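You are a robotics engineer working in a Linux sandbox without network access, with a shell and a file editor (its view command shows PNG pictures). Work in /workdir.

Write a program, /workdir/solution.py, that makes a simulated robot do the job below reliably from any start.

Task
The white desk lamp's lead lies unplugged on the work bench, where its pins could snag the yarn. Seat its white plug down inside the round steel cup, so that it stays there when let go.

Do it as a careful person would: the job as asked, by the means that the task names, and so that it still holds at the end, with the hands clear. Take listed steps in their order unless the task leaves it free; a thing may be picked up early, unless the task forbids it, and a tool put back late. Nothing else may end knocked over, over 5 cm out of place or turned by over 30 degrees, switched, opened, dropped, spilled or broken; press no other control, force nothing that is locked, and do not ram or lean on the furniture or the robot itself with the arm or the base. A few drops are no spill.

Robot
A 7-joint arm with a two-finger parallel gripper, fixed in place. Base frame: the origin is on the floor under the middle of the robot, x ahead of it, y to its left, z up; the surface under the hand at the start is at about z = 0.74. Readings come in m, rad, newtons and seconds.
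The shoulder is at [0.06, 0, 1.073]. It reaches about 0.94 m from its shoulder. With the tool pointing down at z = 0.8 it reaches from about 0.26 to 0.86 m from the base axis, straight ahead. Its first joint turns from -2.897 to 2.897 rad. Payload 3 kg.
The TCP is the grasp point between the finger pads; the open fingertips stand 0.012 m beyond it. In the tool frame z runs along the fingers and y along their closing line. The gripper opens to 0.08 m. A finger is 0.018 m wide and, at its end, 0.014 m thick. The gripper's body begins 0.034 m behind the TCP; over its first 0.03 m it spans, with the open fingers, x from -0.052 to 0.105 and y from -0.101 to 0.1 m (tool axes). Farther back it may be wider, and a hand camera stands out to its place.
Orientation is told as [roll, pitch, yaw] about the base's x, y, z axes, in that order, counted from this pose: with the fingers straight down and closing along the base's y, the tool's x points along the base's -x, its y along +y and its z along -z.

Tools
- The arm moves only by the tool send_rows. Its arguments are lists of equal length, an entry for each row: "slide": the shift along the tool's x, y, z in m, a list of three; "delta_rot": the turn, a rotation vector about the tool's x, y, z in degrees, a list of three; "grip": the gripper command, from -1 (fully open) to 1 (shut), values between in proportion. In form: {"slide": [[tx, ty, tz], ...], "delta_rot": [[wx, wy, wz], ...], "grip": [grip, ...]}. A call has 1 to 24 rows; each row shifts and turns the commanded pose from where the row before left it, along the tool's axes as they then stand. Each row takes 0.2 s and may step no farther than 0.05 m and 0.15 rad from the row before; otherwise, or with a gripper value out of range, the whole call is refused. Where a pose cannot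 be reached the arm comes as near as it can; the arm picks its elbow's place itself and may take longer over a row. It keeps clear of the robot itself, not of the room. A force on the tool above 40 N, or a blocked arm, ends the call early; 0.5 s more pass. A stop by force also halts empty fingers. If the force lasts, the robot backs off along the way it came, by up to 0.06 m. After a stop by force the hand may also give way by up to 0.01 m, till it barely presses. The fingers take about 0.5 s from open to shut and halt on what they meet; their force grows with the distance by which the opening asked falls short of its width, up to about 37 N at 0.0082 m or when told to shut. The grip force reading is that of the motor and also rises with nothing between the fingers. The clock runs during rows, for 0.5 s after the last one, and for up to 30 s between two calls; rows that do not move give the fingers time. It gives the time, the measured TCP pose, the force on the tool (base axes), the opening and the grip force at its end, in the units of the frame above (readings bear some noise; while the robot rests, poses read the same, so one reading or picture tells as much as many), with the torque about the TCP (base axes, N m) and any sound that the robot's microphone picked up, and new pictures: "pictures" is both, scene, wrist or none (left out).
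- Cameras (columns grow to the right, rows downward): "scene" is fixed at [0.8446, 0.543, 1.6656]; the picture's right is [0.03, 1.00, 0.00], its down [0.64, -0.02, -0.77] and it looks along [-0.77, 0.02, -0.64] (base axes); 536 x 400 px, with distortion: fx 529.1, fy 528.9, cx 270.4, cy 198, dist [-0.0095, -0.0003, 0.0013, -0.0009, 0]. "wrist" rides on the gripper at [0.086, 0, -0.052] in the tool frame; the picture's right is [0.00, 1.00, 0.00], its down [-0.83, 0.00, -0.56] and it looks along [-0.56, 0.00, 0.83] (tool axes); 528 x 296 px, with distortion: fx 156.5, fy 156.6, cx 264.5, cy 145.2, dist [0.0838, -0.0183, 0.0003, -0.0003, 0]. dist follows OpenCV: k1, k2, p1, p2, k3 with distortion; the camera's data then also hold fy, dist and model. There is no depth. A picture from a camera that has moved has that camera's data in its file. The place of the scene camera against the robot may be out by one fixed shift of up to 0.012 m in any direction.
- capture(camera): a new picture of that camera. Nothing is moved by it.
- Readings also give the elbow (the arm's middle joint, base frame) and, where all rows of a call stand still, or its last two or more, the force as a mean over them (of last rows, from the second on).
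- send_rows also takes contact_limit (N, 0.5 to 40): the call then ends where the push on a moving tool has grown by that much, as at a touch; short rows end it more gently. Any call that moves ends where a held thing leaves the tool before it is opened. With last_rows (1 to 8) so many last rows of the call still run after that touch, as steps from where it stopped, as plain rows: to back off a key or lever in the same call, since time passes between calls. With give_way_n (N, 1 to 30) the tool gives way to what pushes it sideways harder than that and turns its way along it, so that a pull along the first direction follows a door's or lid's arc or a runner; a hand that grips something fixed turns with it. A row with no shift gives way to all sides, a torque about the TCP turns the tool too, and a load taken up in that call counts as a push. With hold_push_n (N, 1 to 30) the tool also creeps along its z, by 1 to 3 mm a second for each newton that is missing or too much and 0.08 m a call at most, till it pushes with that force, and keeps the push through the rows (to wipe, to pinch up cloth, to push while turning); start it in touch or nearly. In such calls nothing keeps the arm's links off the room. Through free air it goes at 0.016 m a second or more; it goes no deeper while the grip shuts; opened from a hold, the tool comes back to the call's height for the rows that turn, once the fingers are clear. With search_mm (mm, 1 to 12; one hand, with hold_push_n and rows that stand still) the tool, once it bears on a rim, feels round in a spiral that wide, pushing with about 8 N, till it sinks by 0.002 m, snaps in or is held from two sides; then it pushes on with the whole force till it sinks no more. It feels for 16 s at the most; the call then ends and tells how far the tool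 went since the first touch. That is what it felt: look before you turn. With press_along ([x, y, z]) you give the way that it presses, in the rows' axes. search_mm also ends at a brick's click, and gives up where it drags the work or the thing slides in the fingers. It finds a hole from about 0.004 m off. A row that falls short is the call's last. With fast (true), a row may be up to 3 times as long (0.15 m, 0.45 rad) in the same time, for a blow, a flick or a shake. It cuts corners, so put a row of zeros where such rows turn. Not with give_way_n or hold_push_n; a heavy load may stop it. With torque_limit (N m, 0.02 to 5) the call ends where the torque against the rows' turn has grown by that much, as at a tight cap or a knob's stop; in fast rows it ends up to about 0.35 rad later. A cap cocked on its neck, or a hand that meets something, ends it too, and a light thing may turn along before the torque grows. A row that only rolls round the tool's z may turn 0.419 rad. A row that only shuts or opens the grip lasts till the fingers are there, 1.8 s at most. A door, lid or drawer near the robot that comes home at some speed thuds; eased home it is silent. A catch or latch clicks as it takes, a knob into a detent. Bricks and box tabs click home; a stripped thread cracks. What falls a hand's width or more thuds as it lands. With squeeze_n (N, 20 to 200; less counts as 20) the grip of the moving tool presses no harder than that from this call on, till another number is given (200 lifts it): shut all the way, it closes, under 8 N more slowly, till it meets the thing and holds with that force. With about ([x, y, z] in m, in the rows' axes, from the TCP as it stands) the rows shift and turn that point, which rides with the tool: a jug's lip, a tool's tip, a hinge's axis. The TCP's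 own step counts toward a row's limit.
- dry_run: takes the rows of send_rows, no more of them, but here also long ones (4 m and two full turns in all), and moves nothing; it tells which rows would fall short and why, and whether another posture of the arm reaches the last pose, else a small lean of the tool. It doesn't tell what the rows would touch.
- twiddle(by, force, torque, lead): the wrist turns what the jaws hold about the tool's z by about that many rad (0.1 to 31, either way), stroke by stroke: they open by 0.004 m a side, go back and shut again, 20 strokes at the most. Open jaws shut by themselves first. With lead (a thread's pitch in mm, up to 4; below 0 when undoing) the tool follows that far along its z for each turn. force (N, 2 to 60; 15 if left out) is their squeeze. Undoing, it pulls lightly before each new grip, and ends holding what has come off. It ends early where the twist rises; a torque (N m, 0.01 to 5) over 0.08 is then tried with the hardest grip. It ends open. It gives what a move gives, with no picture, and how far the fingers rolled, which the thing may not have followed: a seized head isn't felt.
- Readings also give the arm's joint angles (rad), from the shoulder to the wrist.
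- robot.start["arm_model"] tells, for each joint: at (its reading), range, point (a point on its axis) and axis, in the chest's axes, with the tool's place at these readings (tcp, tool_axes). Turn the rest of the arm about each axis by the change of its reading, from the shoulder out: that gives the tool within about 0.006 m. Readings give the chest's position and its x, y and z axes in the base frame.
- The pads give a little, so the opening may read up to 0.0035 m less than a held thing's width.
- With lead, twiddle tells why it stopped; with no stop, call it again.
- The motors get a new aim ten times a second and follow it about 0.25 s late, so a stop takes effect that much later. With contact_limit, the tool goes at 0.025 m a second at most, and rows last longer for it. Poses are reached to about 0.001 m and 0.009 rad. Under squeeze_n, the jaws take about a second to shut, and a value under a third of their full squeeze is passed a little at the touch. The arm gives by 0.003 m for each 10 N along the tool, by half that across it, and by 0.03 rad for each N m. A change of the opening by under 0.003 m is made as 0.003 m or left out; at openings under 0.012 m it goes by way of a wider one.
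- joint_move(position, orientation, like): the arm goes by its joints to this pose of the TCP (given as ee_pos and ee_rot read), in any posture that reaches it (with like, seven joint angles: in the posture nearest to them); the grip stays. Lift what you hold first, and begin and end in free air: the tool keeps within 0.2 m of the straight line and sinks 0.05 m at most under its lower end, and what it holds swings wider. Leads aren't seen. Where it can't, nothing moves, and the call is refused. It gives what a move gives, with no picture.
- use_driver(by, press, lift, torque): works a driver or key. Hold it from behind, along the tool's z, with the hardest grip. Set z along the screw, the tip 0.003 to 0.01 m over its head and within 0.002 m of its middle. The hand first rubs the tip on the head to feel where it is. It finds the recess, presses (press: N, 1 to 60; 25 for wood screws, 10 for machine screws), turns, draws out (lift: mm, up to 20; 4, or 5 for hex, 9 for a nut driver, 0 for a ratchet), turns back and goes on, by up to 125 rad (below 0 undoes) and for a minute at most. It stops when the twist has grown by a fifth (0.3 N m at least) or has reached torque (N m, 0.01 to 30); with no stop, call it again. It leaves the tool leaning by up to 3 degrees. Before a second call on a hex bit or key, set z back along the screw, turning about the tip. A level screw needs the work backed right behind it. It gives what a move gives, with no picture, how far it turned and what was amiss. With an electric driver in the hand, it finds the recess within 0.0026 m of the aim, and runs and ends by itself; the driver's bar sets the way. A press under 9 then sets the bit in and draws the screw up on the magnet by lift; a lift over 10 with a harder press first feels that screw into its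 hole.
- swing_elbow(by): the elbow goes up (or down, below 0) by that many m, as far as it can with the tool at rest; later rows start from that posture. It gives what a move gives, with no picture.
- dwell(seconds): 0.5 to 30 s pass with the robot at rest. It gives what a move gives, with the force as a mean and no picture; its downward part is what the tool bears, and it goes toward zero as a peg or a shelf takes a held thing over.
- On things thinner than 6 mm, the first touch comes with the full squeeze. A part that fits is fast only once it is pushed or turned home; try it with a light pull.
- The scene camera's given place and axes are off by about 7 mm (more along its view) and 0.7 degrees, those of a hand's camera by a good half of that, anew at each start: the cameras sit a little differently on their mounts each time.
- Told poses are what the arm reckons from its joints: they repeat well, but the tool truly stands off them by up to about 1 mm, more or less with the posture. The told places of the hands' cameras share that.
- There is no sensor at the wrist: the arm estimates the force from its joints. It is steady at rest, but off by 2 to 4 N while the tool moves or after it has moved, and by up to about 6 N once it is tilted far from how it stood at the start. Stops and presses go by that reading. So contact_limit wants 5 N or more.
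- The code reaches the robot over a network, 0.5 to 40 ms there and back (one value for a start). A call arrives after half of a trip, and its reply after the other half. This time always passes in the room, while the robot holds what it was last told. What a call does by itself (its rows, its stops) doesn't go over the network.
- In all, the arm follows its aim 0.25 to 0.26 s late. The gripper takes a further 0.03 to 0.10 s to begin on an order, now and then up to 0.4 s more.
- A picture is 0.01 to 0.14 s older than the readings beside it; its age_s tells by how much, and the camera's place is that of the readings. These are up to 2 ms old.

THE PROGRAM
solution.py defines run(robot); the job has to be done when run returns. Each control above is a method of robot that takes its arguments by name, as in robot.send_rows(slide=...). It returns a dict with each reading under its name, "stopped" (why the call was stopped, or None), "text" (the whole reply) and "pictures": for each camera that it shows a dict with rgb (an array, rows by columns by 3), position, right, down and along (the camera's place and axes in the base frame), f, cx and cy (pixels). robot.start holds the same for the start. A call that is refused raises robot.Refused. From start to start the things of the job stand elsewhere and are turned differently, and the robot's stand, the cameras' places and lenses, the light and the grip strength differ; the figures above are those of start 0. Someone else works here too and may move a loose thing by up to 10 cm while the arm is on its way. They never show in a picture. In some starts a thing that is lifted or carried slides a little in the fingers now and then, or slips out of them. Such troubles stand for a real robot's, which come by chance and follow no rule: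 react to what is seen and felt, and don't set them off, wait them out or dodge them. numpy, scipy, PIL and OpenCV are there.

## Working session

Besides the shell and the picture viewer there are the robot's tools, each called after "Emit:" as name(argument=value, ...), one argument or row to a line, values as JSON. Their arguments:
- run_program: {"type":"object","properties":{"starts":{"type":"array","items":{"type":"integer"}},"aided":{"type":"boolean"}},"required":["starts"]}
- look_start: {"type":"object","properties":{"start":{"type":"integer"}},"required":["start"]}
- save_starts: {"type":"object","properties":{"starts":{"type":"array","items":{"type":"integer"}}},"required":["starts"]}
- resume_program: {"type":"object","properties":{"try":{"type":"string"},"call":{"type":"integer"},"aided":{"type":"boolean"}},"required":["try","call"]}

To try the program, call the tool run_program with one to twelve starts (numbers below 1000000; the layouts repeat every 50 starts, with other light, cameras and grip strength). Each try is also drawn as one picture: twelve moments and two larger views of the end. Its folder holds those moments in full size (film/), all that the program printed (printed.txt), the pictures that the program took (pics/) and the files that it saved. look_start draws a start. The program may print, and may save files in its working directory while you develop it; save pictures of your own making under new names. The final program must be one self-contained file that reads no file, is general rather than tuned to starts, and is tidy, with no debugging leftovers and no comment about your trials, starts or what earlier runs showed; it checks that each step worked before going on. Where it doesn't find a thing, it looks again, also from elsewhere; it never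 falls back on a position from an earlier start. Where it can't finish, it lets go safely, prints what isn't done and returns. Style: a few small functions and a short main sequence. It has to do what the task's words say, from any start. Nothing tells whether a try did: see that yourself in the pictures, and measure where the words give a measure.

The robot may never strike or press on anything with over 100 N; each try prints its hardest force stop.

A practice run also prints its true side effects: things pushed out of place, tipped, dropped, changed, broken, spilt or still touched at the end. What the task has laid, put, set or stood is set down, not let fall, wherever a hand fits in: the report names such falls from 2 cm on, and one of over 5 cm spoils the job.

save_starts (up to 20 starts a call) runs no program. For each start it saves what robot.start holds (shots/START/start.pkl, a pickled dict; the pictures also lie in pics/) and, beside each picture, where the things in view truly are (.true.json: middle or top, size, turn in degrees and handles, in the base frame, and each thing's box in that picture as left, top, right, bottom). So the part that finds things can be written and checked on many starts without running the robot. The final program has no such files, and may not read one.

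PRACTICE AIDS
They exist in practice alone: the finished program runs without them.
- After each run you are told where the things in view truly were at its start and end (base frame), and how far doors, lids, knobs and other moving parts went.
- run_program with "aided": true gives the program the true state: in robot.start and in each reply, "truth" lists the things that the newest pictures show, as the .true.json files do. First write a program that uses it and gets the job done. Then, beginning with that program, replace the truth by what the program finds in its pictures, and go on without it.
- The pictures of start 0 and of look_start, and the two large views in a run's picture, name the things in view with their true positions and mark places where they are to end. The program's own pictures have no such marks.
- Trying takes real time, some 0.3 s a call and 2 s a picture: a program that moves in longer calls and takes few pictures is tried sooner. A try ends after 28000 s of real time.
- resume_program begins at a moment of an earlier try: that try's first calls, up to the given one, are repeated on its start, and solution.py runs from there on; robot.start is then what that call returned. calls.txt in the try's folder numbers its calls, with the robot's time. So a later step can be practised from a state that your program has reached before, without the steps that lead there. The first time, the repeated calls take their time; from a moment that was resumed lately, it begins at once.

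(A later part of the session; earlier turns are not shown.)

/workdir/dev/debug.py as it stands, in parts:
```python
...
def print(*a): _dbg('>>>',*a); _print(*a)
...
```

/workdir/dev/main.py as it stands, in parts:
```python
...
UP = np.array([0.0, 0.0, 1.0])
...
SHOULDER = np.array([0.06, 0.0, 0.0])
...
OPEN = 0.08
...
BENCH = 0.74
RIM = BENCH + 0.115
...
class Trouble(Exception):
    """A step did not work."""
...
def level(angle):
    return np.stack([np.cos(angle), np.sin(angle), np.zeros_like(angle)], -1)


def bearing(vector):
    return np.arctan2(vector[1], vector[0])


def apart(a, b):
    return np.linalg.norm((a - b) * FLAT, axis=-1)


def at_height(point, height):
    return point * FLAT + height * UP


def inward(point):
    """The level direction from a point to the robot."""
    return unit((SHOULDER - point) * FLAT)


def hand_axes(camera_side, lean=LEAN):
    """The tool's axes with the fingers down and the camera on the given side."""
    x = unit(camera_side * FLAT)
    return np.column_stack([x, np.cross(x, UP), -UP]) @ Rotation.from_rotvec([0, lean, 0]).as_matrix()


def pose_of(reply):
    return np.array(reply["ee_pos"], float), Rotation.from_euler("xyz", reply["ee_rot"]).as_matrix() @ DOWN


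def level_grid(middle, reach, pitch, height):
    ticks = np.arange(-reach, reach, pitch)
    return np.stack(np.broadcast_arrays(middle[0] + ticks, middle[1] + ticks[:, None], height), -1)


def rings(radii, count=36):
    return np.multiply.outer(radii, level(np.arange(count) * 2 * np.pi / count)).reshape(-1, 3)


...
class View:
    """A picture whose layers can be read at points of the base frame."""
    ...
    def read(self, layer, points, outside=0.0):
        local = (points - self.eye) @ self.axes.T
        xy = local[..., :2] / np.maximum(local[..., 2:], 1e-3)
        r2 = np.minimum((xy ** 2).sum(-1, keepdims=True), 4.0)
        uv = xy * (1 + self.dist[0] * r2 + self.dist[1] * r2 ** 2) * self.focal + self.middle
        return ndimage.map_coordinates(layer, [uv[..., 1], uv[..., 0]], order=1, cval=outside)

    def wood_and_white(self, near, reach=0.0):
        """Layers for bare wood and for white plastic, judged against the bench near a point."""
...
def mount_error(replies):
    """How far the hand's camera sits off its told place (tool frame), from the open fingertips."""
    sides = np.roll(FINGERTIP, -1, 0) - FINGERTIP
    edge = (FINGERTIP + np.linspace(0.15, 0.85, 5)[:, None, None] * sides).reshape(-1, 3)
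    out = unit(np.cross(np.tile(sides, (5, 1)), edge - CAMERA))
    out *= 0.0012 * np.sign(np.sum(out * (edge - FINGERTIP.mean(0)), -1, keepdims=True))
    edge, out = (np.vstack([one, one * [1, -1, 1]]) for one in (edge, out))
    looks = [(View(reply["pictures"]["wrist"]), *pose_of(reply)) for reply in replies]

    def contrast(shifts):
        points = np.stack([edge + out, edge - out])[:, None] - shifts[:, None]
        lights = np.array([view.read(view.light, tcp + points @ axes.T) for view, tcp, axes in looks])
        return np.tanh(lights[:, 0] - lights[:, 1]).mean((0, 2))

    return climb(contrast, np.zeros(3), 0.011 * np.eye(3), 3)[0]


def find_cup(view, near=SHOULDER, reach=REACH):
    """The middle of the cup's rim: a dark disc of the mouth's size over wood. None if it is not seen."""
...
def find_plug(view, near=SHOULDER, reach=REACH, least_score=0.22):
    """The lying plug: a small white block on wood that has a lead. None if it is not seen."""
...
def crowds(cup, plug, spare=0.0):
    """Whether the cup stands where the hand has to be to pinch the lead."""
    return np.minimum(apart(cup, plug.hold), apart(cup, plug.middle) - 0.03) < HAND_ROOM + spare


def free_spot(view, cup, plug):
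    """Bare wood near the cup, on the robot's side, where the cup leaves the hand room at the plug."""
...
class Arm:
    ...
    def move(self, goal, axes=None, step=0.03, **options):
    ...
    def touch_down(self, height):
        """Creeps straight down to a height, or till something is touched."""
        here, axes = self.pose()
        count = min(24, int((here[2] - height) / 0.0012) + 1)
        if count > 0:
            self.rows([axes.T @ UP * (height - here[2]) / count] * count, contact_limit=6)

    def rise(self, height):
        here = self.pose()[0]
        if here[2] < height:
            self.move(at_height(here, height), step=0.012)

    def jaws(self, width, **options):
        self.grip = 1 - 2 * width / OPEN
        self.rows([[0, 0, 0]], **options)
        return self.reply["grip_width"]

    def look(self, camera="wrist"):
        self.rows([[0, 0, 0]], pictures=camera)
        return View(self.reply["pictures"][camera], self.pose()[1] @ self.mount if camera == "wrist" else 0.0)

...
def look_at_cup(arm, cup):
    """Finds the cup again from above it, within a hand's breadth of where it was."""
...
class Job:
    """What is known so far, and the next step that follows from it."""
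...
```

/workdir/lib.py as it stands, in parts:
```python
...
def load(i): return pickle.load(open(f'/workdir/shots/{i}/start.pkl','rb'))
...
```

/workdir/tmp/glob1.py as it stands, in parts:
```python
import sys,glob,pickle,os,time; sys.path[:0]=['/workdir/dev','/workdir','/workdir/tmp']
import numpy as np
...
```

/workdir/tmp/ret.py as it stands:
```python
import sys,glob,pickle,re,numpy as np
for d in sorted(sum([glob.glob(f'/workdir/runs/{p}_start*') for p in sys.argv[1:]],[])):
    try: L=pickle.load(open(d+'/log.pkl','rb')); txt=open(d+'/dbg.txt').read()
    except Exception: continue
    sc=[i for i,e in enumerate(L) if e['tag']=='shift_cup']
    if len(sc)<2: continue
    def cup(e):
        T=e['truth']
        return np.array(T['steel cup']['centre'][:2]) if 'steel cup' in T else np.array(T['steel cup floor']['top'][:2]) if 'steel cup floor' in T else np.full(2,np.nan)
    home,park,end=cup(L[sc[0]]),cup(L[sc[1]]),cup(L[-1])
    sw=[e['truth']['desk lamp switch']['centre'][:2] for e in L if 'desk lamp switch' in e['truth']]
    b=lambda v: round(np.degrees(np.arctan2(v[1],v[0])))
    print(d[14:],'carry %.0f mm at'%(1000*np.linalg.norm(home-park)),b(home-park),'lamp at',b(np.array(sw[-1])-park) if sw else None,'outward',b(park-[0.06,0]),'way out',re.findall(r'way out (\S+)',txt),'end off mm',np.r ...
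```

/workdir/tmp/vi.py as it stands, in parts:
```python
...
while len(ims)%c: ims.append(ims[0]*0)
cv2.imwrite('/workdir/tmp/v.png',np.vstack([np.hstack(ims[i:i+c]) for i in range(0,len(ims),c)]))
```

View /workdir/runs/029_start0/seq.png

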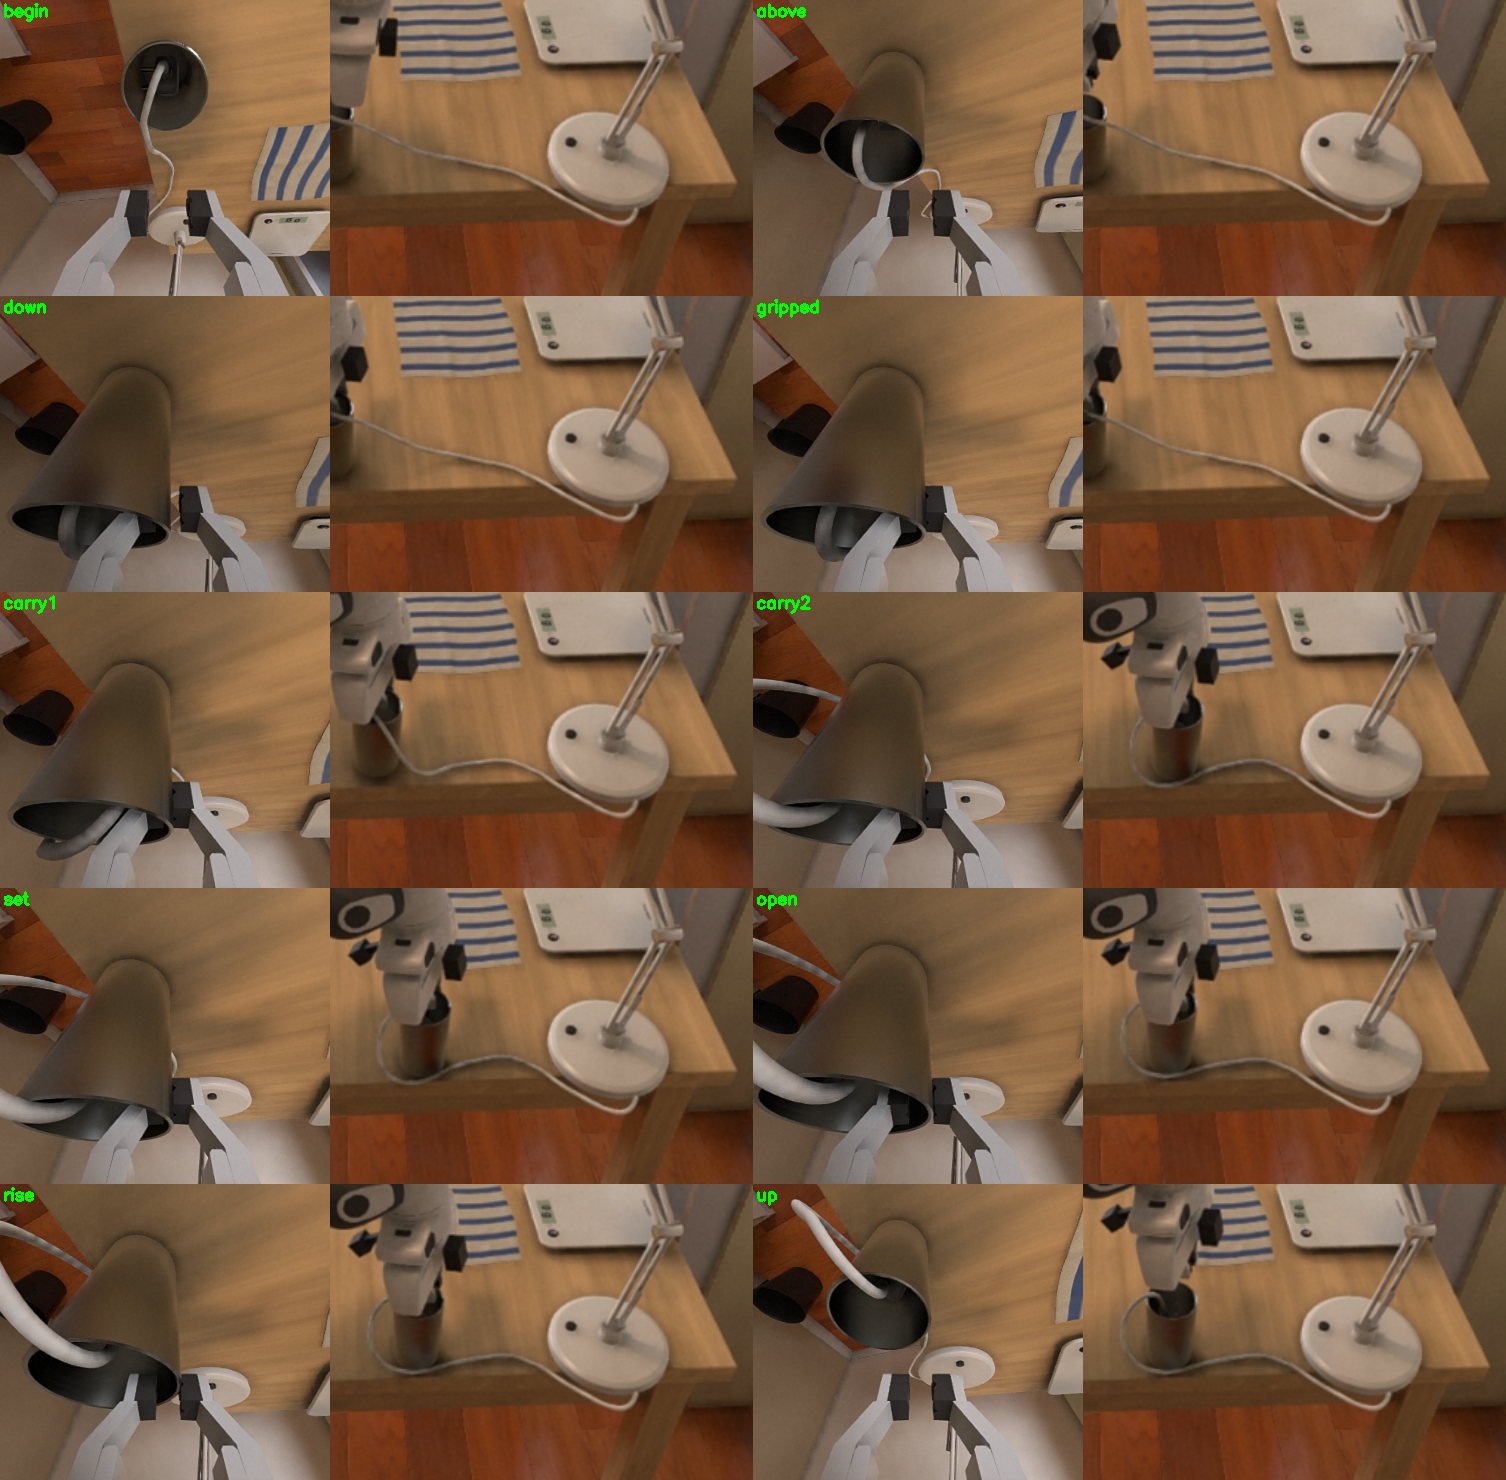

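```bash
cd /workdir; sed -i "s/,len(sc))/,'turned',round((yaw[-1]-yaw[0]+180)%360-180),len(sc))/; s/^    b=lambda/    yaw=[e['truth'][k]['yaw'] for e in L for k in ('steel cup','steel cup floor') if k in e['truth']]\n    b=lambda/" tmp/ret.py; python tmp/ret.py 021 023 025 026 028; python - <<'EOF'
import cv2,glob,numpy as np
ims=[]
for r in ['025_start2','026_start100','028_start58','023_start15','023_start0','028_start52']:
    fs=sorted(glob.glob(f'/workdir/runs/{r}/film/*.png'))
    for f in (fs[-4],fs[-3],fs[-2],fs[-1]):
        im=cv2.imread(f); h,w=im.shape[:2]; im=im[int(h*.48):,int(w*.36):].copy(); cv2.putText(im,r+' '+f.split('/')[-1],(3,16),0,.5,(0,255,0),2); ims.append(im)
cv2.imwrite('/workdir/tmp/v.png',np.vstack([np.hstack(ims[i:i+4]) for i in range(0,len(ims),4)]))
EOF
```

```text
021_start14 carry 39 mm at 90 lamp at 88 outward 92 way out [] end off mm [-1. -4.] tilt 0 plug z 0.909 turned 0 2
021_start8 carry 62 mm at 71 lamp at 94 outward 83 way out [] end off mm [-1. -1.] tilt 0 plug z 0.8 turned 2 2
023_start0 carry 134 mm at 81 lamp at 93 outward 83 way out ['42', '-30'] end off mm [-4. -5.] tilt 2 plug z 0.798 turned -1 2
023_start15 carry 96 mm at 71 lamp at 67 outward 98 way out ['15', '-18'] end off mm [0. 1.] tilt 0 plug z 0.782 turned -11 2
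023_start27 carry 81 mm at 91 lamp at 93 outward 89 way out ['30', '-105'] end off mm [ 1. -7.] tilt 0 plug z 0.799 turned -8 2
023_start29 carry 81 mm at 77 lamp at 79 outward 98 way out ['17', '-70'] end off mm [3. 0.] tilt 0 plug z 0.799 turned -1 2
025_start2 carry 136 mm at 82 lamp at 94 outward 83 way out ['48', '40'] end off mm [-1. -1.] tilt 0 plug z 0.797 turned 2 2
026_start100 carry 203 mm at 85 lamp at 94 outward 81 way out ['48', '28'] end off mm [ 3. -3.] tilt 0 plug z 0.797 turned 0 2
026_start5 carry 109 mm at 86 lamp at 91 outward 85 way out ['32', '-65'] end off mm [2. 2.] tilt 0 plug z 0.798 turned 0 2
026_start51 carry 125 mm at 85 lamp at 79 outward 97 way out ['37', '-73'] end off mm [ 2. -4.] tilt 0 plug z 0.799 turned -1 2
026_start55 carry 98 mm at 79 lamp at 88 outward 86 way out ['45', '-68'] end off mm [-15. -18.] tilt 0 plug z 0.798 turned 0 2
028_start0 carry 135 mm at 81 lamp at 92 outward 83 way out ['45', '-115', '-125'] end off mm [ -8. -10.] tilt 0 plug z 0.797 turned -63 3
028_start105 carry 112 mm at 76 lamp at 88 outward 87 way out ['20', '-115'] end off mm [-14.   2.] tilt 0 plug z 0.798 turned -22 2
028_start27 carry 82 mm at 91 lamp at 93 outward 89 way out ['48', '-83'] end off mm [ 4. -5.] tilt 0 plug z 0.799 turned -2 2
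028_start29 carry 82 mm at 78 lamp at 79 outward 97 way out ['13', '-65'] end off mm [1. 1.] tilt 0 plug z 0.796 turned -1 2
028_start51 carry 123 mm at 86 lamp at 79 outward 97 way out ['22', '-103'] end off mm [ 2. -5.] tilt 0 plug z 0.797 turned -4 2
028_start52 carry 121 mm at 81 lamp at 93 outward 83 way out ['37', '-85'] end off mm [-6. -5.] tilt 0 plug z 0.798 turned -3 2
028_start55 carry 99 mm at 79 lamp at 89 outward 86 way out ['42', '-73'] end off mm [ 3. -2.] tilt 0 plug z 0.799 turned -2 2
028_start58 carry 113 mm at 80 lamp at 95 outward 82 way out ['30', '15'] end off mm [ 0. -2.] tilt 0 plug z 0.797 turned 0 2
028_start64 carry 33 mm at 72 lamp at 86 outward 93 way out ['25', '5'] end off mm [ 0. -1.] tilt 0 plug z 0.793 turned -1 2
028_start65 carry 98 mm at 70 lamp at 66 outward 98 way out ['2', '-48'] end off mm [-1.  3.] tilt 0 plug z 0.783 turned -13 2
```

View /workdir/tmp/v.png

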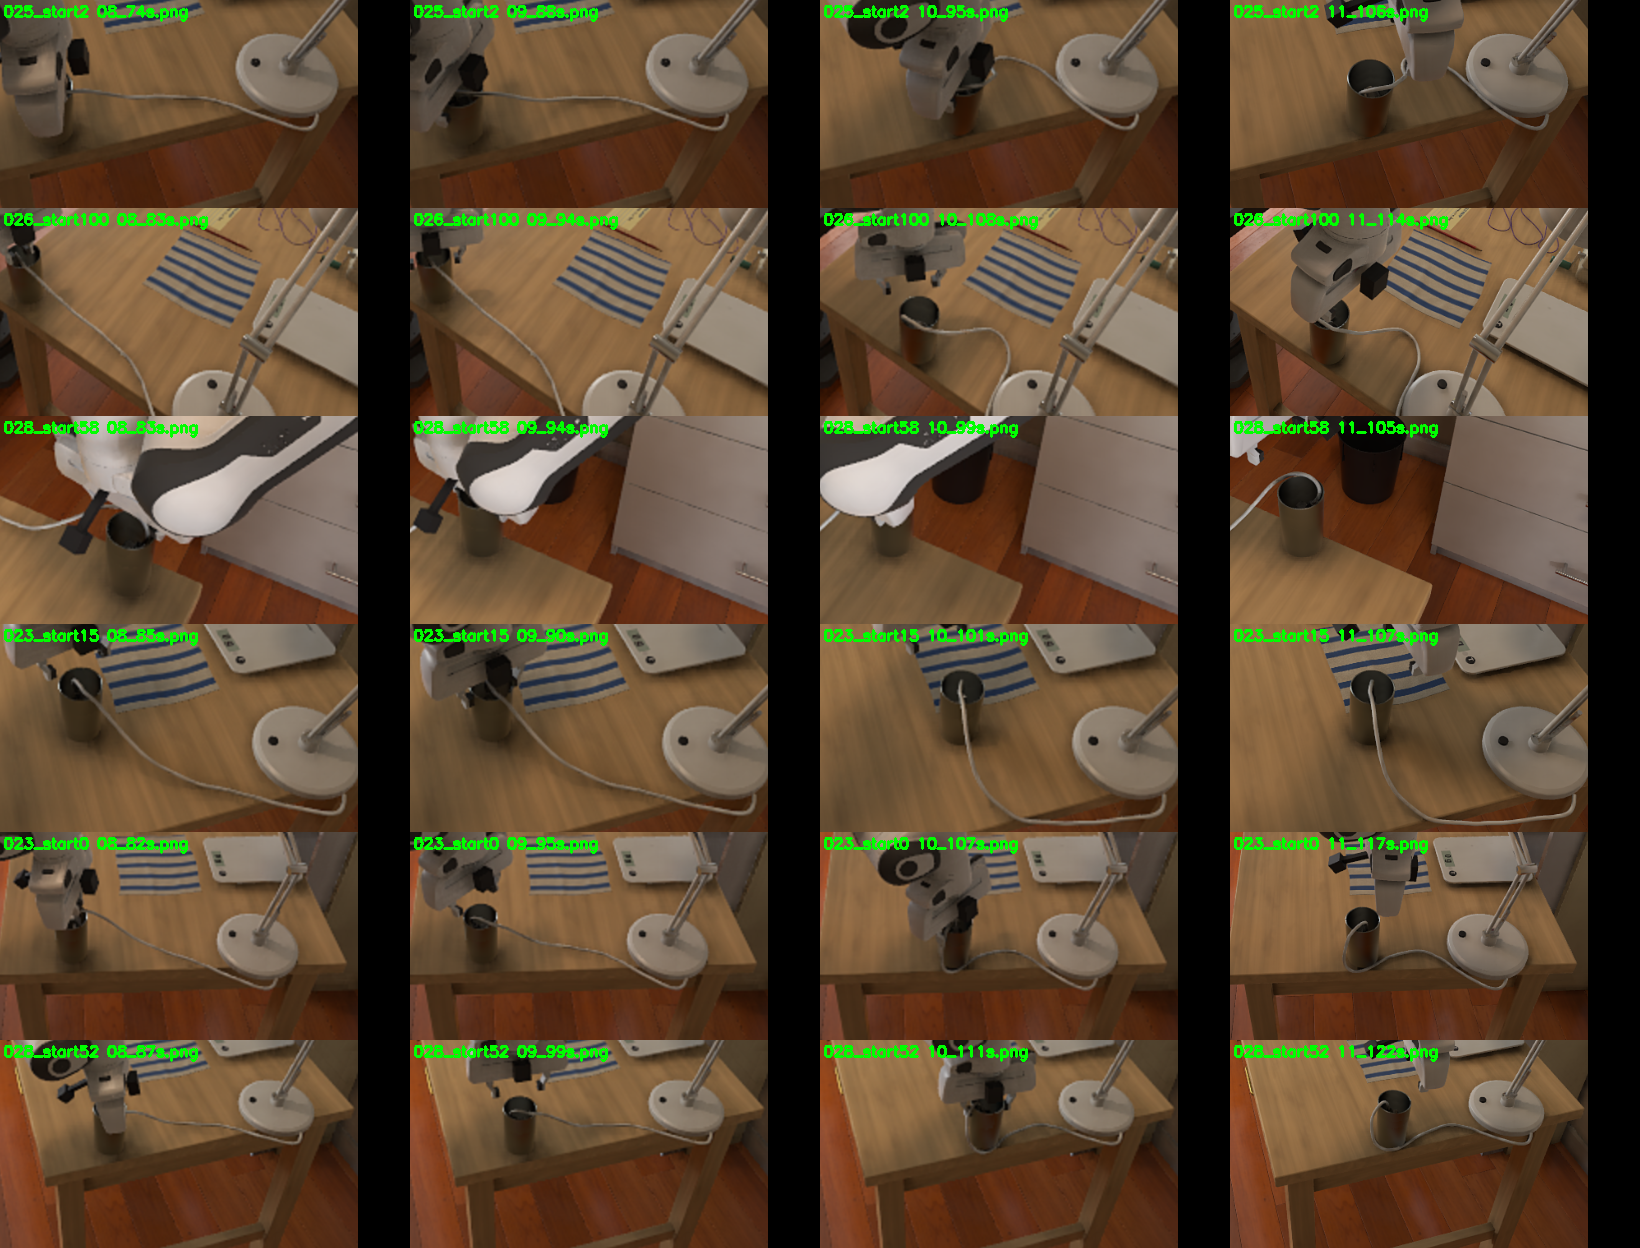

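```bash
cd /workdir; cp dev/main_v2.py dev/main.py; cat > tmp/spot.py <<'EOF'
import sys,glob,pickle,importlib,cv2,numpy as np
sys.path.insert(0,'/workdir/dev'); import main as M
from main import *
def free_spot2(view, cup, plug):
    wood, _ = view.wood_and_white(cup)
    spots = level_grid(cup, 0.3, 0.01, BENCH).reshape(-1, 3)
    bare = view.read(wood, spots[:, None] + rings([0.015, 0.04, 0.06], 20)).mean(-1) > 0.95
    ok = bare & ~crowds(spots, plug, 0.015)
    sp = spots[ok]
    cost=apart(sp, plug.lamp) + 0.1*apart(sp, cup) + 0.4*apart(sp, SHOULDER)
    return at_height(sp[np.argmin(cost)], RIM), sp
def uv(view,p):
    l=(p-view.eye)@view.axes.T; xy=l[...,:2]/l[...,2:]; r2=(xy**2).sum(-1,keepdims=True)
    return (xy*(1+view.dist[0]*r2+view.dist[1]*r2**2)*view.focal+view.middle)
ims=[]
for d in sorted(glob.glob('/workdir/runs/028_start*')+['/workdir/runs/026_start100','/workdir/runs/025_start2']):
    L=pickle.load(open(d+'/log.pkl','rb'))
    e=[e for e in L if e['tag']=='survey'][0]
    tcp,axes=pose_of(e); v=View(e['pictures']['wrist'],axes@e['mount'])
    cup=find_cup(v); plug=find_plug(v,least_score=0.1) or find_plug(View(L[0]['pictures']['scene']))
    if plug is None: plug=find_plug(View([e for e in L if 'scene' in e['pictures']][-1]['pictures']['scene']))
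    if plug is None: print(d,'none'); continue
    old=free_spot(v,cup,plug); new,sp=free_spot2(v,cup,plug)
    r=lambda p: np.round((p-plug.middle)[:2],3)
    print(d[14:],'cup',r(cup),'hold',r(plug.hold),'lamp',r(plug.lamp),'old',r(old),'new',r(new))
    im=cv2.resize(e['pictures']['wrist']['rgb'][...,::-1].copy(),None,fx=1,fy=1)
    for p in uv(v,sp): cv2.circle(im,tuple(np.int32(p)),0,(0,255,0),-1)
    for p,c in ((old,(0,0,255)),(new,(255,0,0)),(plug.lamp,(255,255,0)),(plug.hold,(255,0,255))): cv2.circle(im,tuple(np.int32(uv(v,at_height(p,BENCH)))),3,c,-1)
    cv2.putText(im,d[14:],(3,16),0,.55,(0,255,0),2); ims.append(im)
while len(ims)%3: ims.append(ims[0]*0)
cv2.imwrite('/workdir/tmp/v.png',np.vstack([np.hstack(ims[i:i+3]) for i in range(0,len(ims),3)]))
EOF
python tmp/spot.py
```

```text
025_start2 cup [ 0.048 -0.092] hold [ 0.043 -0.04 ] lamp [0.138 0.188] old [ 0.028 -0.232] new [ 0.008 -0.222]
026_start100 cup [ 0.052 -0.077] hold [-0.011 -0.089] lamp [-0.238 -0.185] old [ 0.032 -0.277] new [-0.238 -0.187]
028_start0 cup [ 0.038 -0.096] hold [0.049 0.078] lamp [0.287 0.013] old [ 0.018 -0.226] new [ 0.008 -0.216]
028_start105 cup [ 0.008 -0.116] hold [ 0.046 -0.045] lamp [0.161 0.174] old [-0.012 -0.226] new [ 0.008 -0.226]
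028_start27 cup [ 0.024 -0.158] hold [ 0.039 -0.042] lamp [0.129 0.188] old [ 0.024 -0.238] new [ 0.014 -0.228]
028_start29 cup [-0.051 -0.128] hold [ 0.041 -0.043] lamp [0.139 0.185] old [-0.071 -0.208] new [ 0.009 -0.228]
028_start51 cup [-0.064 -0.091] hold [ 0.038 -0.053] lamp [0.127 0.177] old [-0.074 -0.211] new [ 0.016 -0.241]
028_start52 cup [ 0.052 -0.116] hold [ 0.045 -0.039] lamp [0.146 0.187] old [ 0.032 -0.236] new [ 0.022 -0.226]
028_start55 cup [ 0.01  -0.127] hold [ 0.045 -0.042] lamp [0.148 0.182] old [-0.01  -0.227] new [ 0.01  -0.227]
028_start58 cup [ 0.044 -0.172] hold [ 0.025 -0.088] lamp [ 0.237 -0.214] old [ 0.024 -0.282] new [ 0.014 -0.282]
028_start64 cup [-0.018 -0.197] hold [ 0.039 -0.047] lamp [0.132 0.182] old [-0.028 -0.227] new [-0.008 -0.227]
028_start65 cup [-0.109 -0.085] hold [ 0.039 -0.047] lamp [0.156 0.172] old [-0.139 -0.175] new [ 0.011 -0.235]
```

View /workdir/tmp/v.png

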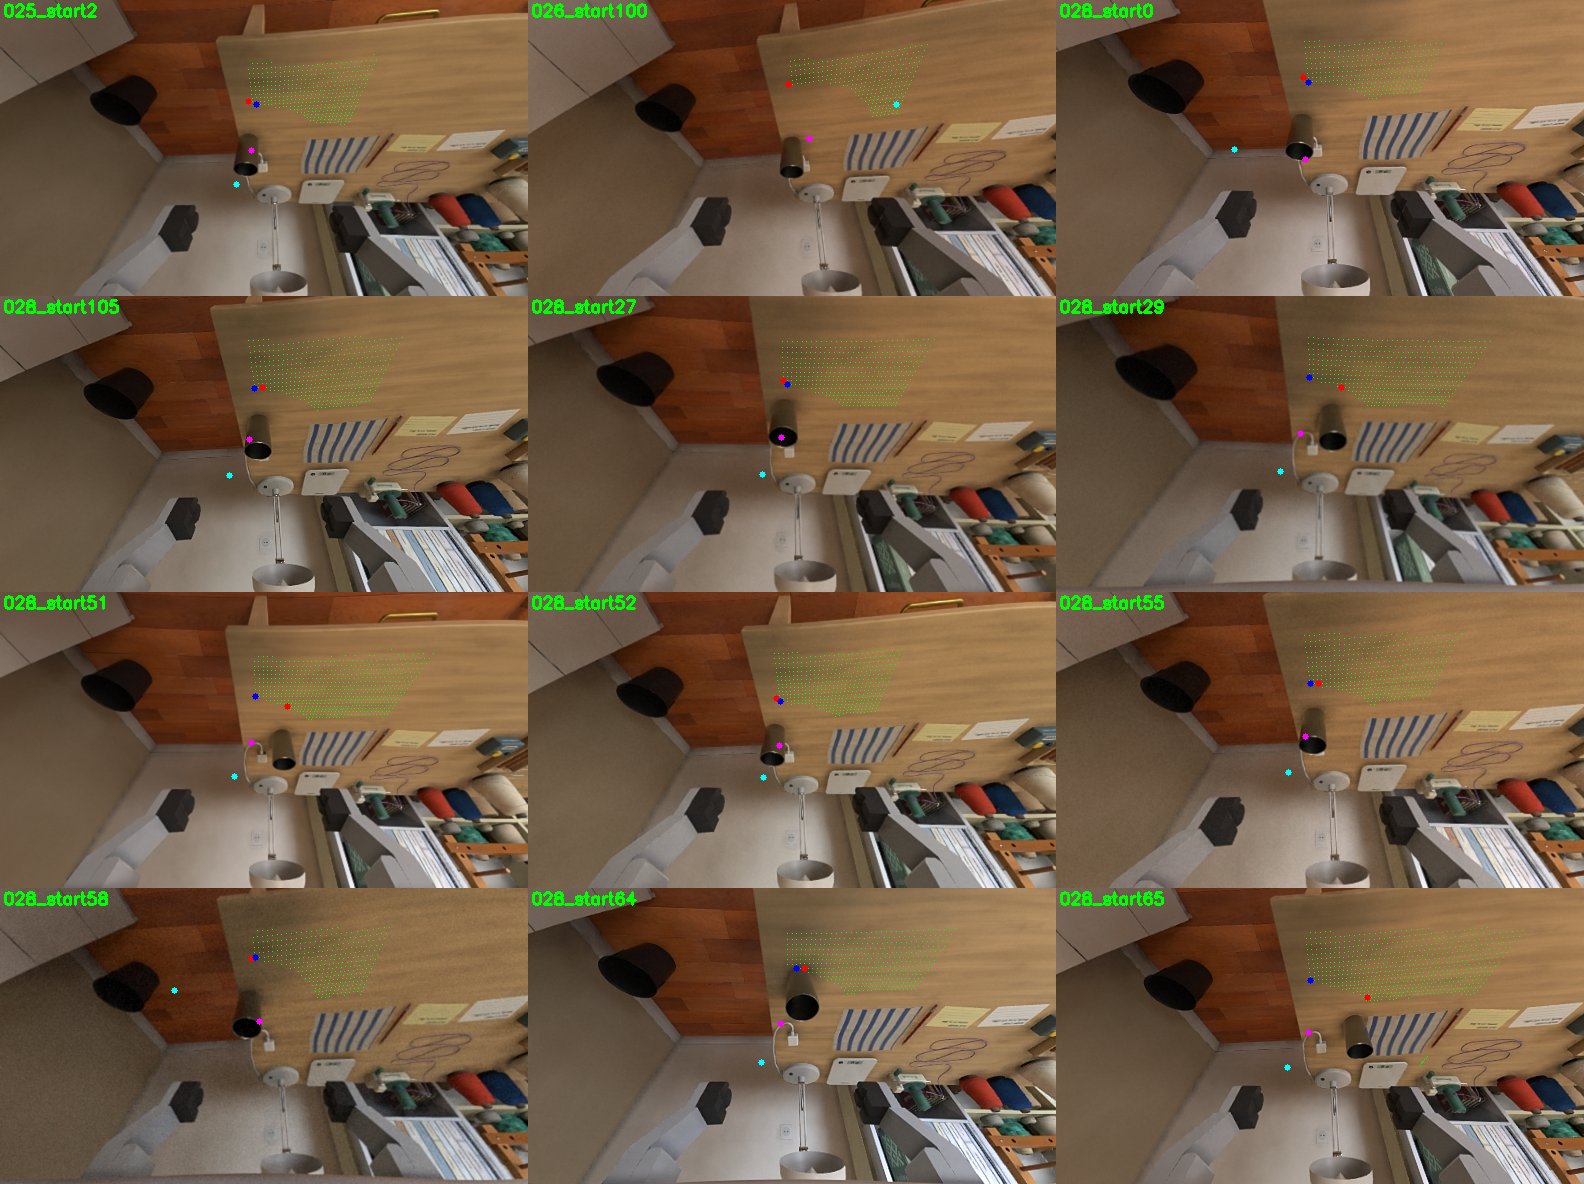

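```bash
cd /workdir; cat > dev/exp6.py <<'EOF'

def free_spot(view, cup, plug):
    return at_height(plug.middle+np.array([-0.155,-0.175,0]),RIM)

def shift_cup(arm, cup, spot, wall):
    arm.jaws(OPEN)
    cup = look_at_cup(arm, cup)
    side = np.cross(UP, wall)
    side = side*np.copysign(1, side @ inward(cup))
    axes = Rotation.from_rotvec(0.04 * np.cross(UP, wall)).as_matrix() @ hand_axes(side)
    arm.move(cup + 0.012 * side + 0.045 * UP, axes)
    cup = find_cup(arm.look(), cup, 0.015)
    if cup is None:
        raise Trouble("the cup has been moved")
    grasp = 0.0335 * wall - 0.01 * UP
    arm.jaws(0.014)
    arm.move(cup + grasp + 0.045 * UP)
    try:
        arm.move(cup + grasp, step=0.005, contact_limit=8)
        if not 0.002 < arm.jaws(0, squeeze_n=20) < 0.008:
            raise Trouble("the cup is not in the jaws")
        arm.move(cup + grasp + 0.005 * UP)
        arm.move(spot + grasp + 0.005 * UP, step=0.006)
        arm.touch_down(RIM - 0.01)
        arm.look()
    finally:
        arm.jaws(0.013, squeeze_n=200)
        arm.rise(RIM + 0.05)
    cup = look_at_cup(arm, spot)
    if apart(cup, spot) > 0.02:
        raise Trouble("the cup did not arrive")
    return cup
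_sc=shift_cup
def shift_cup(arm,cup,spot,side,first=[True]):
    if first[0]: first[0]=False; return _sc(arm,cup,spot,np.cross(side,UP))
    return _sc(arm,cup,spot,side)
def _ret(self):
    self.cup = shift_cup(self.arm, self.cup, self.home, level(bearing(self.way_out)+np.radians(200)))
Job.return_cup=_ret
EOF
cat dev/main.py dev/debug.py dev/exp6.py > solution.py; python -c "import solution"
python - <<'EOF'
import re
s=open('/workdir/tmp/ret.py').read()
s=s.replace("    if len(sc)<2: continue\n","    sc=[i for i in sc if i-1 not in sc]\n    if len(sc)<2: continue\n")
open('/workdir/tmp/ret.py','w').write(s)
EOF
```

```text
(no output)
```

Emit:
run_program(
  starts=[0,105,27,51,65,29],
  aided=true,
)

```text
start 0: the program ran to its end; ended at 129 s after 94 calls; force stops 1, the hardest at 40 N; side effects: none; picture: runs/030_start0/film.png
truly, at the start (base frame, m): desk lamp plug middle [0.11, 0.739, 0.761], turned 1.0 degrees; steel cup top [0.145, 0.645, 0.744], turned -174.0 degrees
truly, at the end (base frame, m): desk lamp plug middle [0.142, 0.625, 0.795], turned -19.0 degrees; steel cup middle [0.142, 0.631, 0.798], turned 180.0 degrees; desk lamp cord middle [0.17, 0.7, 0.775]; desk lamp middle [0.023, 0.898, 0.968], turned -93.0 degrees; desk lamp switch middle [0.093, 0.848, 0.762], slid to -0.0 (shut 0.0, open 0.002); woven sample middle [-0.148, 0.727, 0.741], its own corners [[-0.256, 0.621, 0.742], [-0.039, 0.626, 0.741], [-0.043, 0.826, 0.741], [-0.26, 0.821, 0.741]], 100% lying open; yarn scale tare button middle [-0.085, 0.884, 0.759], slid to -0.0 (shut 0.0, open 0.002)
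truly, parts that move: yarn scale tare button slides from 0 (shut) to 2 (open) mm: -0 at the start, -0 to -0 on the way, -0 at the end; desk lamp switch slides from 0 (shut) to 2 (open) mm: -0 at the start, -0 to -0 on the way, -0 at the end
The plug is seated in the cup.

start 105: the program ran to its end; ended at 111 s after 82 calls; force stops 0; side effects: steel cup was pushed out of place; picture: runs/030_start105/film.png
truly, at the start (base frame, m): desk lamp plug middle [0.11, 0.784, 0.761], turned 2.0 degrees; steel cup top [0.115, 0.661, 0.744], turned 4.0 degrees
truly, at the end (base frame, m): desk lamp plug middle [0.098, 0.644, 0.797], turned -56.0 degrees; steel cup top [0.103, 0.649, 0.744], turned -31.0 degrees; steel cup middle [0.103, 0.649, 0.798], turned -31.0 degrees; desk lamp cord middle [0.145, 0.728, 0.772]; desk lamp middle [0.015, 0.942, 0.968], turned -88.0 degrees; desk lamp switch middle [0.088, 0.898, 0.762], slid to -0.0 (shut 0.0, open 0.002); woven sample middle [-0.148, 0.777, 0.741], its own corners [[-0.256, 0.671, 0.742], [-0.039, 0.676, 0.741], [-0.043, 0.876, 0.741], [-0.26, 0.871, 0.741]], 100% lying open; yarn scale tare button middle [-0.085, 0.934, 0.759], slid to -0.0 (shut 0.0, open 0.002); pencil middle [-0.285, 0.75, 0.744], turned 88.0 degrees
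truly, parts that move: yarn scale tare button slides from 0 (shut) to 2 (open) mm: -0 at the start, -0 to -0 on the way, -0 at the end; desk lamp switch slides from 0 (shut) to 2 (open) mm: -0 at the start, -0 to -0 on the way, -0 at the end
The plug is seated in the cup.

start 27: the program ran to its end; ended at 112 s after 80 calls; force stops 0; side effects: none; picture: runs/030_start27/film.png
truly, at the start (base frame, m): desk lamp plug middle [0.06, 0.784, 0.761], turned 2.0 degrees
truly, at the end (base frame, m): desk lamp plug middle [0.078, 0.623, 0.773], turned 50.0 degrees; steel cup middle [0.073, 0.628, 0.798], turned -36.0 degrees; desk lamp cord middle [0.102, 0.758, 0.782]; desk lamp switch middle [0.04, 0.9, 0.762], slid to -0.0 (shut 0.0, open 0.002); desk lamp middle [-0.03, 0.95, 0.968], turned -92.0 degrees; woven sample middle [-0.198, 0.777, 0.741], its own corners [[-0.306, 0.671, 0.742], [-0.089, 0.676, 0.741], [-0.093, 0.876, 0.741], [-0.31, 0.871, 0.741]], 100% lying open; yarn scale tare button middle [-0.135, 0.934, 0.759], slid to -0.0 (shut 0.0, open 0.002)
truly, parts that move: yarn scale tare button slides from 0 (shut) to 2 (open) mm: -0 at the start, -0 to -0 on the way, -0 at the end; desk lamp switch slides from 0 (shut) to 2 (open) mm: -0 at the start, -0 to -0 on the way, -0 at the end
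The plug is seated in the cup.

start 51: the program ran to its end; ended at 148 s after 118 calls; force stops 0; side effects: steel cup tipped; steel cup was pushed out of place; picture: runs/030_start51/film.png
truly, at the start (base frame, m): desk lamp plug middle [0.06, 0.834, 0.761], turned 2.0 degrees; steel cup top [-0.007, 0.749, 0.744], turned -178.0 degrees
truly, at the end (base frame, m): steel cup top [-0.062, 0.747, 0.774], turned 118.0 degrees; steel cup middle [-0.109, 0.722, 0.774], turned 118.0 degrees; desk lamp cord middle [0.019, 0.786, 0.746]; woven sample middle [-0.198, 0.827, 0.741], its own corners [[-0.306, 0.721, 0.742], [-0.089, 0.727, 0.74], [-0.093, 0.926, 0.741], [-0.31, 0.921, 0.741]], 100% lying open; pencil middle [-0.335, 0.8, 0.744], turned 88.0 degrees
truly, parts that move: yarn scale tare button slides from 0 (shut) to 2 (open) mm: -0 at the start, -0 to -0 on the way, -0 at the end; desk lamp switch slides from 0 (shut) to 2 (open) mm: -0 at the start, -0 to -0 on the way, -0 at the end; tool drawer slides from 0 (shut) to 300 (open) mm: 0 at the start, 0 to 0 on the way, 0 at the end
Trouble: the cup is not seen
Trouble: the cup is not seen
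Trouble: the cup is not seen
Trouble: the cup is not seen
Trouble: the cup is not seen
Trouble: the cup is not seen
Trouble: the cup is not seen
Not done: the cup is not back in its place.

start 65: the program ran to its end; ended at 128 s after 98 calls; force stops 0; side effects: none; picture: runs/030_start65/film.png
truly, at the start (base frame, m): desk lamp plug middle [0.11, 0.784, 0.761], turned 2.0 degrees; steel cup top [0.002, 0.702, 0.744], turned -87.0 degrees
truly, at the end (base frame, m): desk lamp plug middle [-0.004, 0.701, 0.793], turned -52.0 degrees; steel cup top [0.001, 0.707, 0.744], turned -116.0 degrees; steel cup middle [0.001, 0.707, 0.798], turned -116.0 degrees; desk lamp cord middle [0.111, 0.746, 0.777]; desk lamp middle [0.026, 0.949, 0.968], turned -91.0 degrees; woven sample middle [-0.148, 0.777, 0.741], its own corners [[-0.256, 0.671, 0.742], [-0.04, 0.677, 0.741], [-0.043, 0.876, 0.741], [-0.26, 0.871, 0.741]], 100% lying open; desk lamp switch middle [0.097, 0.901, 0.762], slid to -0.0 (shut 0.0, open 0.002); yarn scale tare button middle [-0.085, 0.934, 0.759], slid to -0.0 (shut 0.0, open 0.002); pencil middle [-0.285, 0.75, 0.744], turned 88.0 degrees; yarn scale middle [-0.14, 1.02, 0.749], turned 0.0 degrees; old warp slip middle [-0.375, 0.715, 0.74], its own corners [[-0.442, 0.683, 0.74], [-0.315, 0.672, 0.74], [-0.308, 0.747, 0.74], [-0.435, 0.758, 0.74]], 100% lying open
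truly, parts that move: yarn scale tare button slides from 0 (shut) to 2 (open) mm: -0 at the start, -0 to -0 on the way, -0 at the end; desk lamp switch slides from 0 (shut) to 2 (open) mm: -0 at the start, -0 to -0 on the way, -0 at the end; ball winder crank turns from 0 (shut) to 360 (open) degrees: -0 at the start, -0 to -0 on the way, -0 at the end
Trouble: the cup did not arrive
The plug is seated in the cup.

start 29: the program ran to its end; ended at 106 s after 79 calls; force stops 0; side effects: none; picture: runs/030_start29/film.png
truly, at the start (base frame, m): desk lamp plug middle [0.06, 0.734, 0.761], turned 2.0 degrees; steel cup middle [0.008, 0.605, 0.798], turned 134.0 degrees
truly, at the end (base frame, m): desk lamp plug middle [0.012, 0.601, 0.775], turned -3.0 degrees; steel cup top [0.012, 0.604, 0.744], turned 108.0 degrees; steel cup middle [0.012, 0.604, 0.798], turned 108.0 degrees; desk lamp cord middle [0.119, 0.69, 0.773]; desk lamp middle [-0.031, 0.894, 0.968], turned -88.0 degrees; desk lamp switch middle [0.043, 0.85, 0.762], slid to -0.0 (shut 0.0, open 0.002); woven sample middle [-0.198, 0.727, 0.741], its own corners [[-0.306, 0.621, 0.742], [-0.089, 0.626, 0.741], [-0.093, 0.826, 0.741], [-0.31, 0.821, 0.741]], 100% lying open; yarn scale tare button middle [-0.135, 0.884, 0.759], slid to -0.0 (shut 0.0, open 0.002); pencil middle [-0.335, 0.7, 0.744], turned 88.0 degrees; yarn scale middle [-0.19, 0.97, 0.749], turned 0.0 degrees
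truly, parts that move: yarn scale tare button slides from 0 (shut) to 2 (open) mm: -0 at the start, -0 to -0 on the way, -0 at the end; desk lamp switch slides from 0 (shut) to 2 (open) mm: -0 at the start, -0 to -0 on the way, -0 at the end
The plug is seated in the cup.
```

```bash
cd /workdir; python tmp/ret.py 030; grep -h '!' runs/030_start0/dbg.txt | cut -c1-170;  python - <<'EOF'
import pickle
for s in [0,105,27,51,65,29]:
    L=pickle.load(open(f'/workdir/runs/030_start{s}/log.pkl','rb'))
    out=[];last=None
    for i,e in enumerate(L):
        if 'steel cup' in e['truth']:
            c=e['truth']['steel cup']; cur=(c['yaw'],c['tilt'],c['centre'])
            if cur!=last: out.append((i,e['tag'][:9],*cur))
            last=cur
    print(s); [print('   ',o) for o in out]
import cv2,glob,numpy as np
ims=[]
for r in [0,105,27,51,65,29]:
    fs=sorted(glob.glob(f'/workdir/runs/030_start{r}/film/*.png'))
    for f in ((fs[-4],fs[-3],fs[-2],fs[-1]) if r!=51 else fs[5:9]):
        im=cv2.imread(f); h,w=im.shape[:2]; im=im[int(h*.48):,int(w*.36):].copy(); cv2.putText(im,str(r)+' '+f.split('/')[-1],(3,16),0,.5,(0,255,0),2); ims.append(im)
cv2.imwrite('/workdir/tmp/v.png',np.vstack([np.hstack(ims[i:i+4]) for i in range(0,len(ims),4)]))
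EOF
```

```text
030_start0 carry 225 mm at 22 lamp at 62 outward 102 way out ['-3', '-65'] end off mm [ -3. -14.] tilt 0 plug z 0.795 turned -6 2
030_start105 carry 171 mm at 20 lamp at 66 outward 100 way out ['2', '-108'] end off mm [-12. -12.] tilt 0 plug z 0.797 turned -35 2
030_start27 carry 179 mm at 6 lamp at 63 outward 105 way out ['25', '10'] end off mm [1. 0.] tilt 0 plug z 0.773 turned 1 2
030_start29 carry 116 mm at 27 lamp at 65 outward 106 way out ['15', '-10'] end off mm [ 4. -1.] tilt 0 plug z 0.775 turned -26 2
030_start51 carry 129 mm at 44 lamp at 64 outward 104 way out ['2'] end off mm [-102.  -27.] tilt 90 plug z 0.765 turned -64 2
030_start65 carry 98 mm at 61 lamp at 63 outward 100 way out ['0', '-132', '-123'] end off mm [-1.  5.] tilt 0 plug z 0.793 turned -29 3
    ! touch_down pick_up t 63.0 [0.144, 0.6897, 0.7545] F [2.0, -1.6, 0.1] w 0.0236 stopped in row 9: the force on the tool passed its limit at 40 N (the  
    ! touch_down shift_cup t 121.8 [0.113, 0.6352, 0.8456] F [1.2, -1.2, -0.4] w 0.0046 stopped in row 5: the force on the tool changed by as much as was aske 
0
    (1, 'get_ready', -174.0, 0, [0.145, 0.645, 0.798])
    (6, 'shift_cup', -168.0, 0, [-0.061, 0.566, 0.798])
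    (7, 'look_at_c', -168.0, 0, [-0.06, 0.566, 0.798])
    (18, 'look_into', 179.0, 0, [-0.063, 0.56, 0.798])
    (21, 'shift_cup', -178.0, 1, [0.145, 0.646, 0.799])
    (22, 'look_at_c', 180.0, 0, [0.142, 0.631, 0.798])
105
    (1, 'get_ready', 4.0, 0, [0.115, 0.661, 0.798])
    (6, 'shift_cup', 5.0, 2, [-0.047, 0.605, 0.798])
    (7, 'look_at_c', 4.0, 0, [-0.045, 0.605, 0.798])
    (18, 'look_into', -2.0, 0, [-0.046, 0.602, 0.798])
    (21, 'shift_cup', -1.0, 1, [0.117, 0.661, 0.798])
    (22, 'look_at_c', -31.0, 0, [0.103, 0.649, 0.798])
27
    (1, 'get_ready', -37.0, 0, [0.072, 0.628, 0.798])
    (6, 'shift_cup', -37.0, 1, [-0.107, 0.608, 0.798])
    (7, 'look_at_c', -37.0, 0, [-0.106, 0.609, 0.798])
    (17, 'look_into', -37.0, 0, [-0.106, 0.608, 0.798])
    (20, 'shift_cup', -34.0, 0, [0.071, 0.627, 0.798])
    (21, 'look_at_c', -36.0, 0, [0.073, 0.628, 0.798])
51
    (1, 'get_ready', -178.0, 0, [-0.007, 0.749, 0.798])
    (5, 'shift_cup', -175.0, 1, [-0.098, 0.664, 0.799])
    (6, 'look_at_c', -175.0, 0, [-0.098, 0.664, 0.798])
    (16, 'look_into', 175.0, 0, [-0.1, 0.659, 0.798])
    (19, 'shift_cup', 176.0, 1, [-0.006, 0.748, 0.799])
    (20, 'look_at_c', 118.0, 90, [-0.109, 0.722, 0.774])
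65
    (1, 'get_ready', -87.0, 0, [0.002, 0.702, 0.798])
    (5, 'shift_cup', -84.0, 1, [-0.046, 0.617, 0.798])
    (6, 'look_at_c', -84.0, 0, [-0.045, 0.617, 0.798])
    (17, 'look_into', -86.0, 0, [-0.046, 0.616, 0.798])
    (20, 'shift_cup', -84.0, 0, [-0.002, 0.705, 0.798])
    (21, 'look_at_c', -109.0, 0, [-0.039, 0.71, 0.799])
    (25, 'shift_cup', -114.0, 0, [0.001, 0.707, 0.799])
    (26, 'look_at_c', -116.0, 0, [0.001, 0.707, 0.798])
29
    (0, 'start', 134.0, 0, [0.008, 0.605, 0.798])
    (5, 'shift_cup', 131.0, 1, [-0.095, 0.56, 0.798])
    (6, 'look_at_c', 131.0, 0, [-0.094, 0.56, 0.798])
    (17, 'look_into', 119.0, 0, [-0.096, 0.553, 0.798])
    (20, 'shift_cup', 116.0, 1, [0.009, 0.605, 0.798])
    (21, 'look_at_c', 108.0, 0, [0.012, 0.604, 0.798])
```

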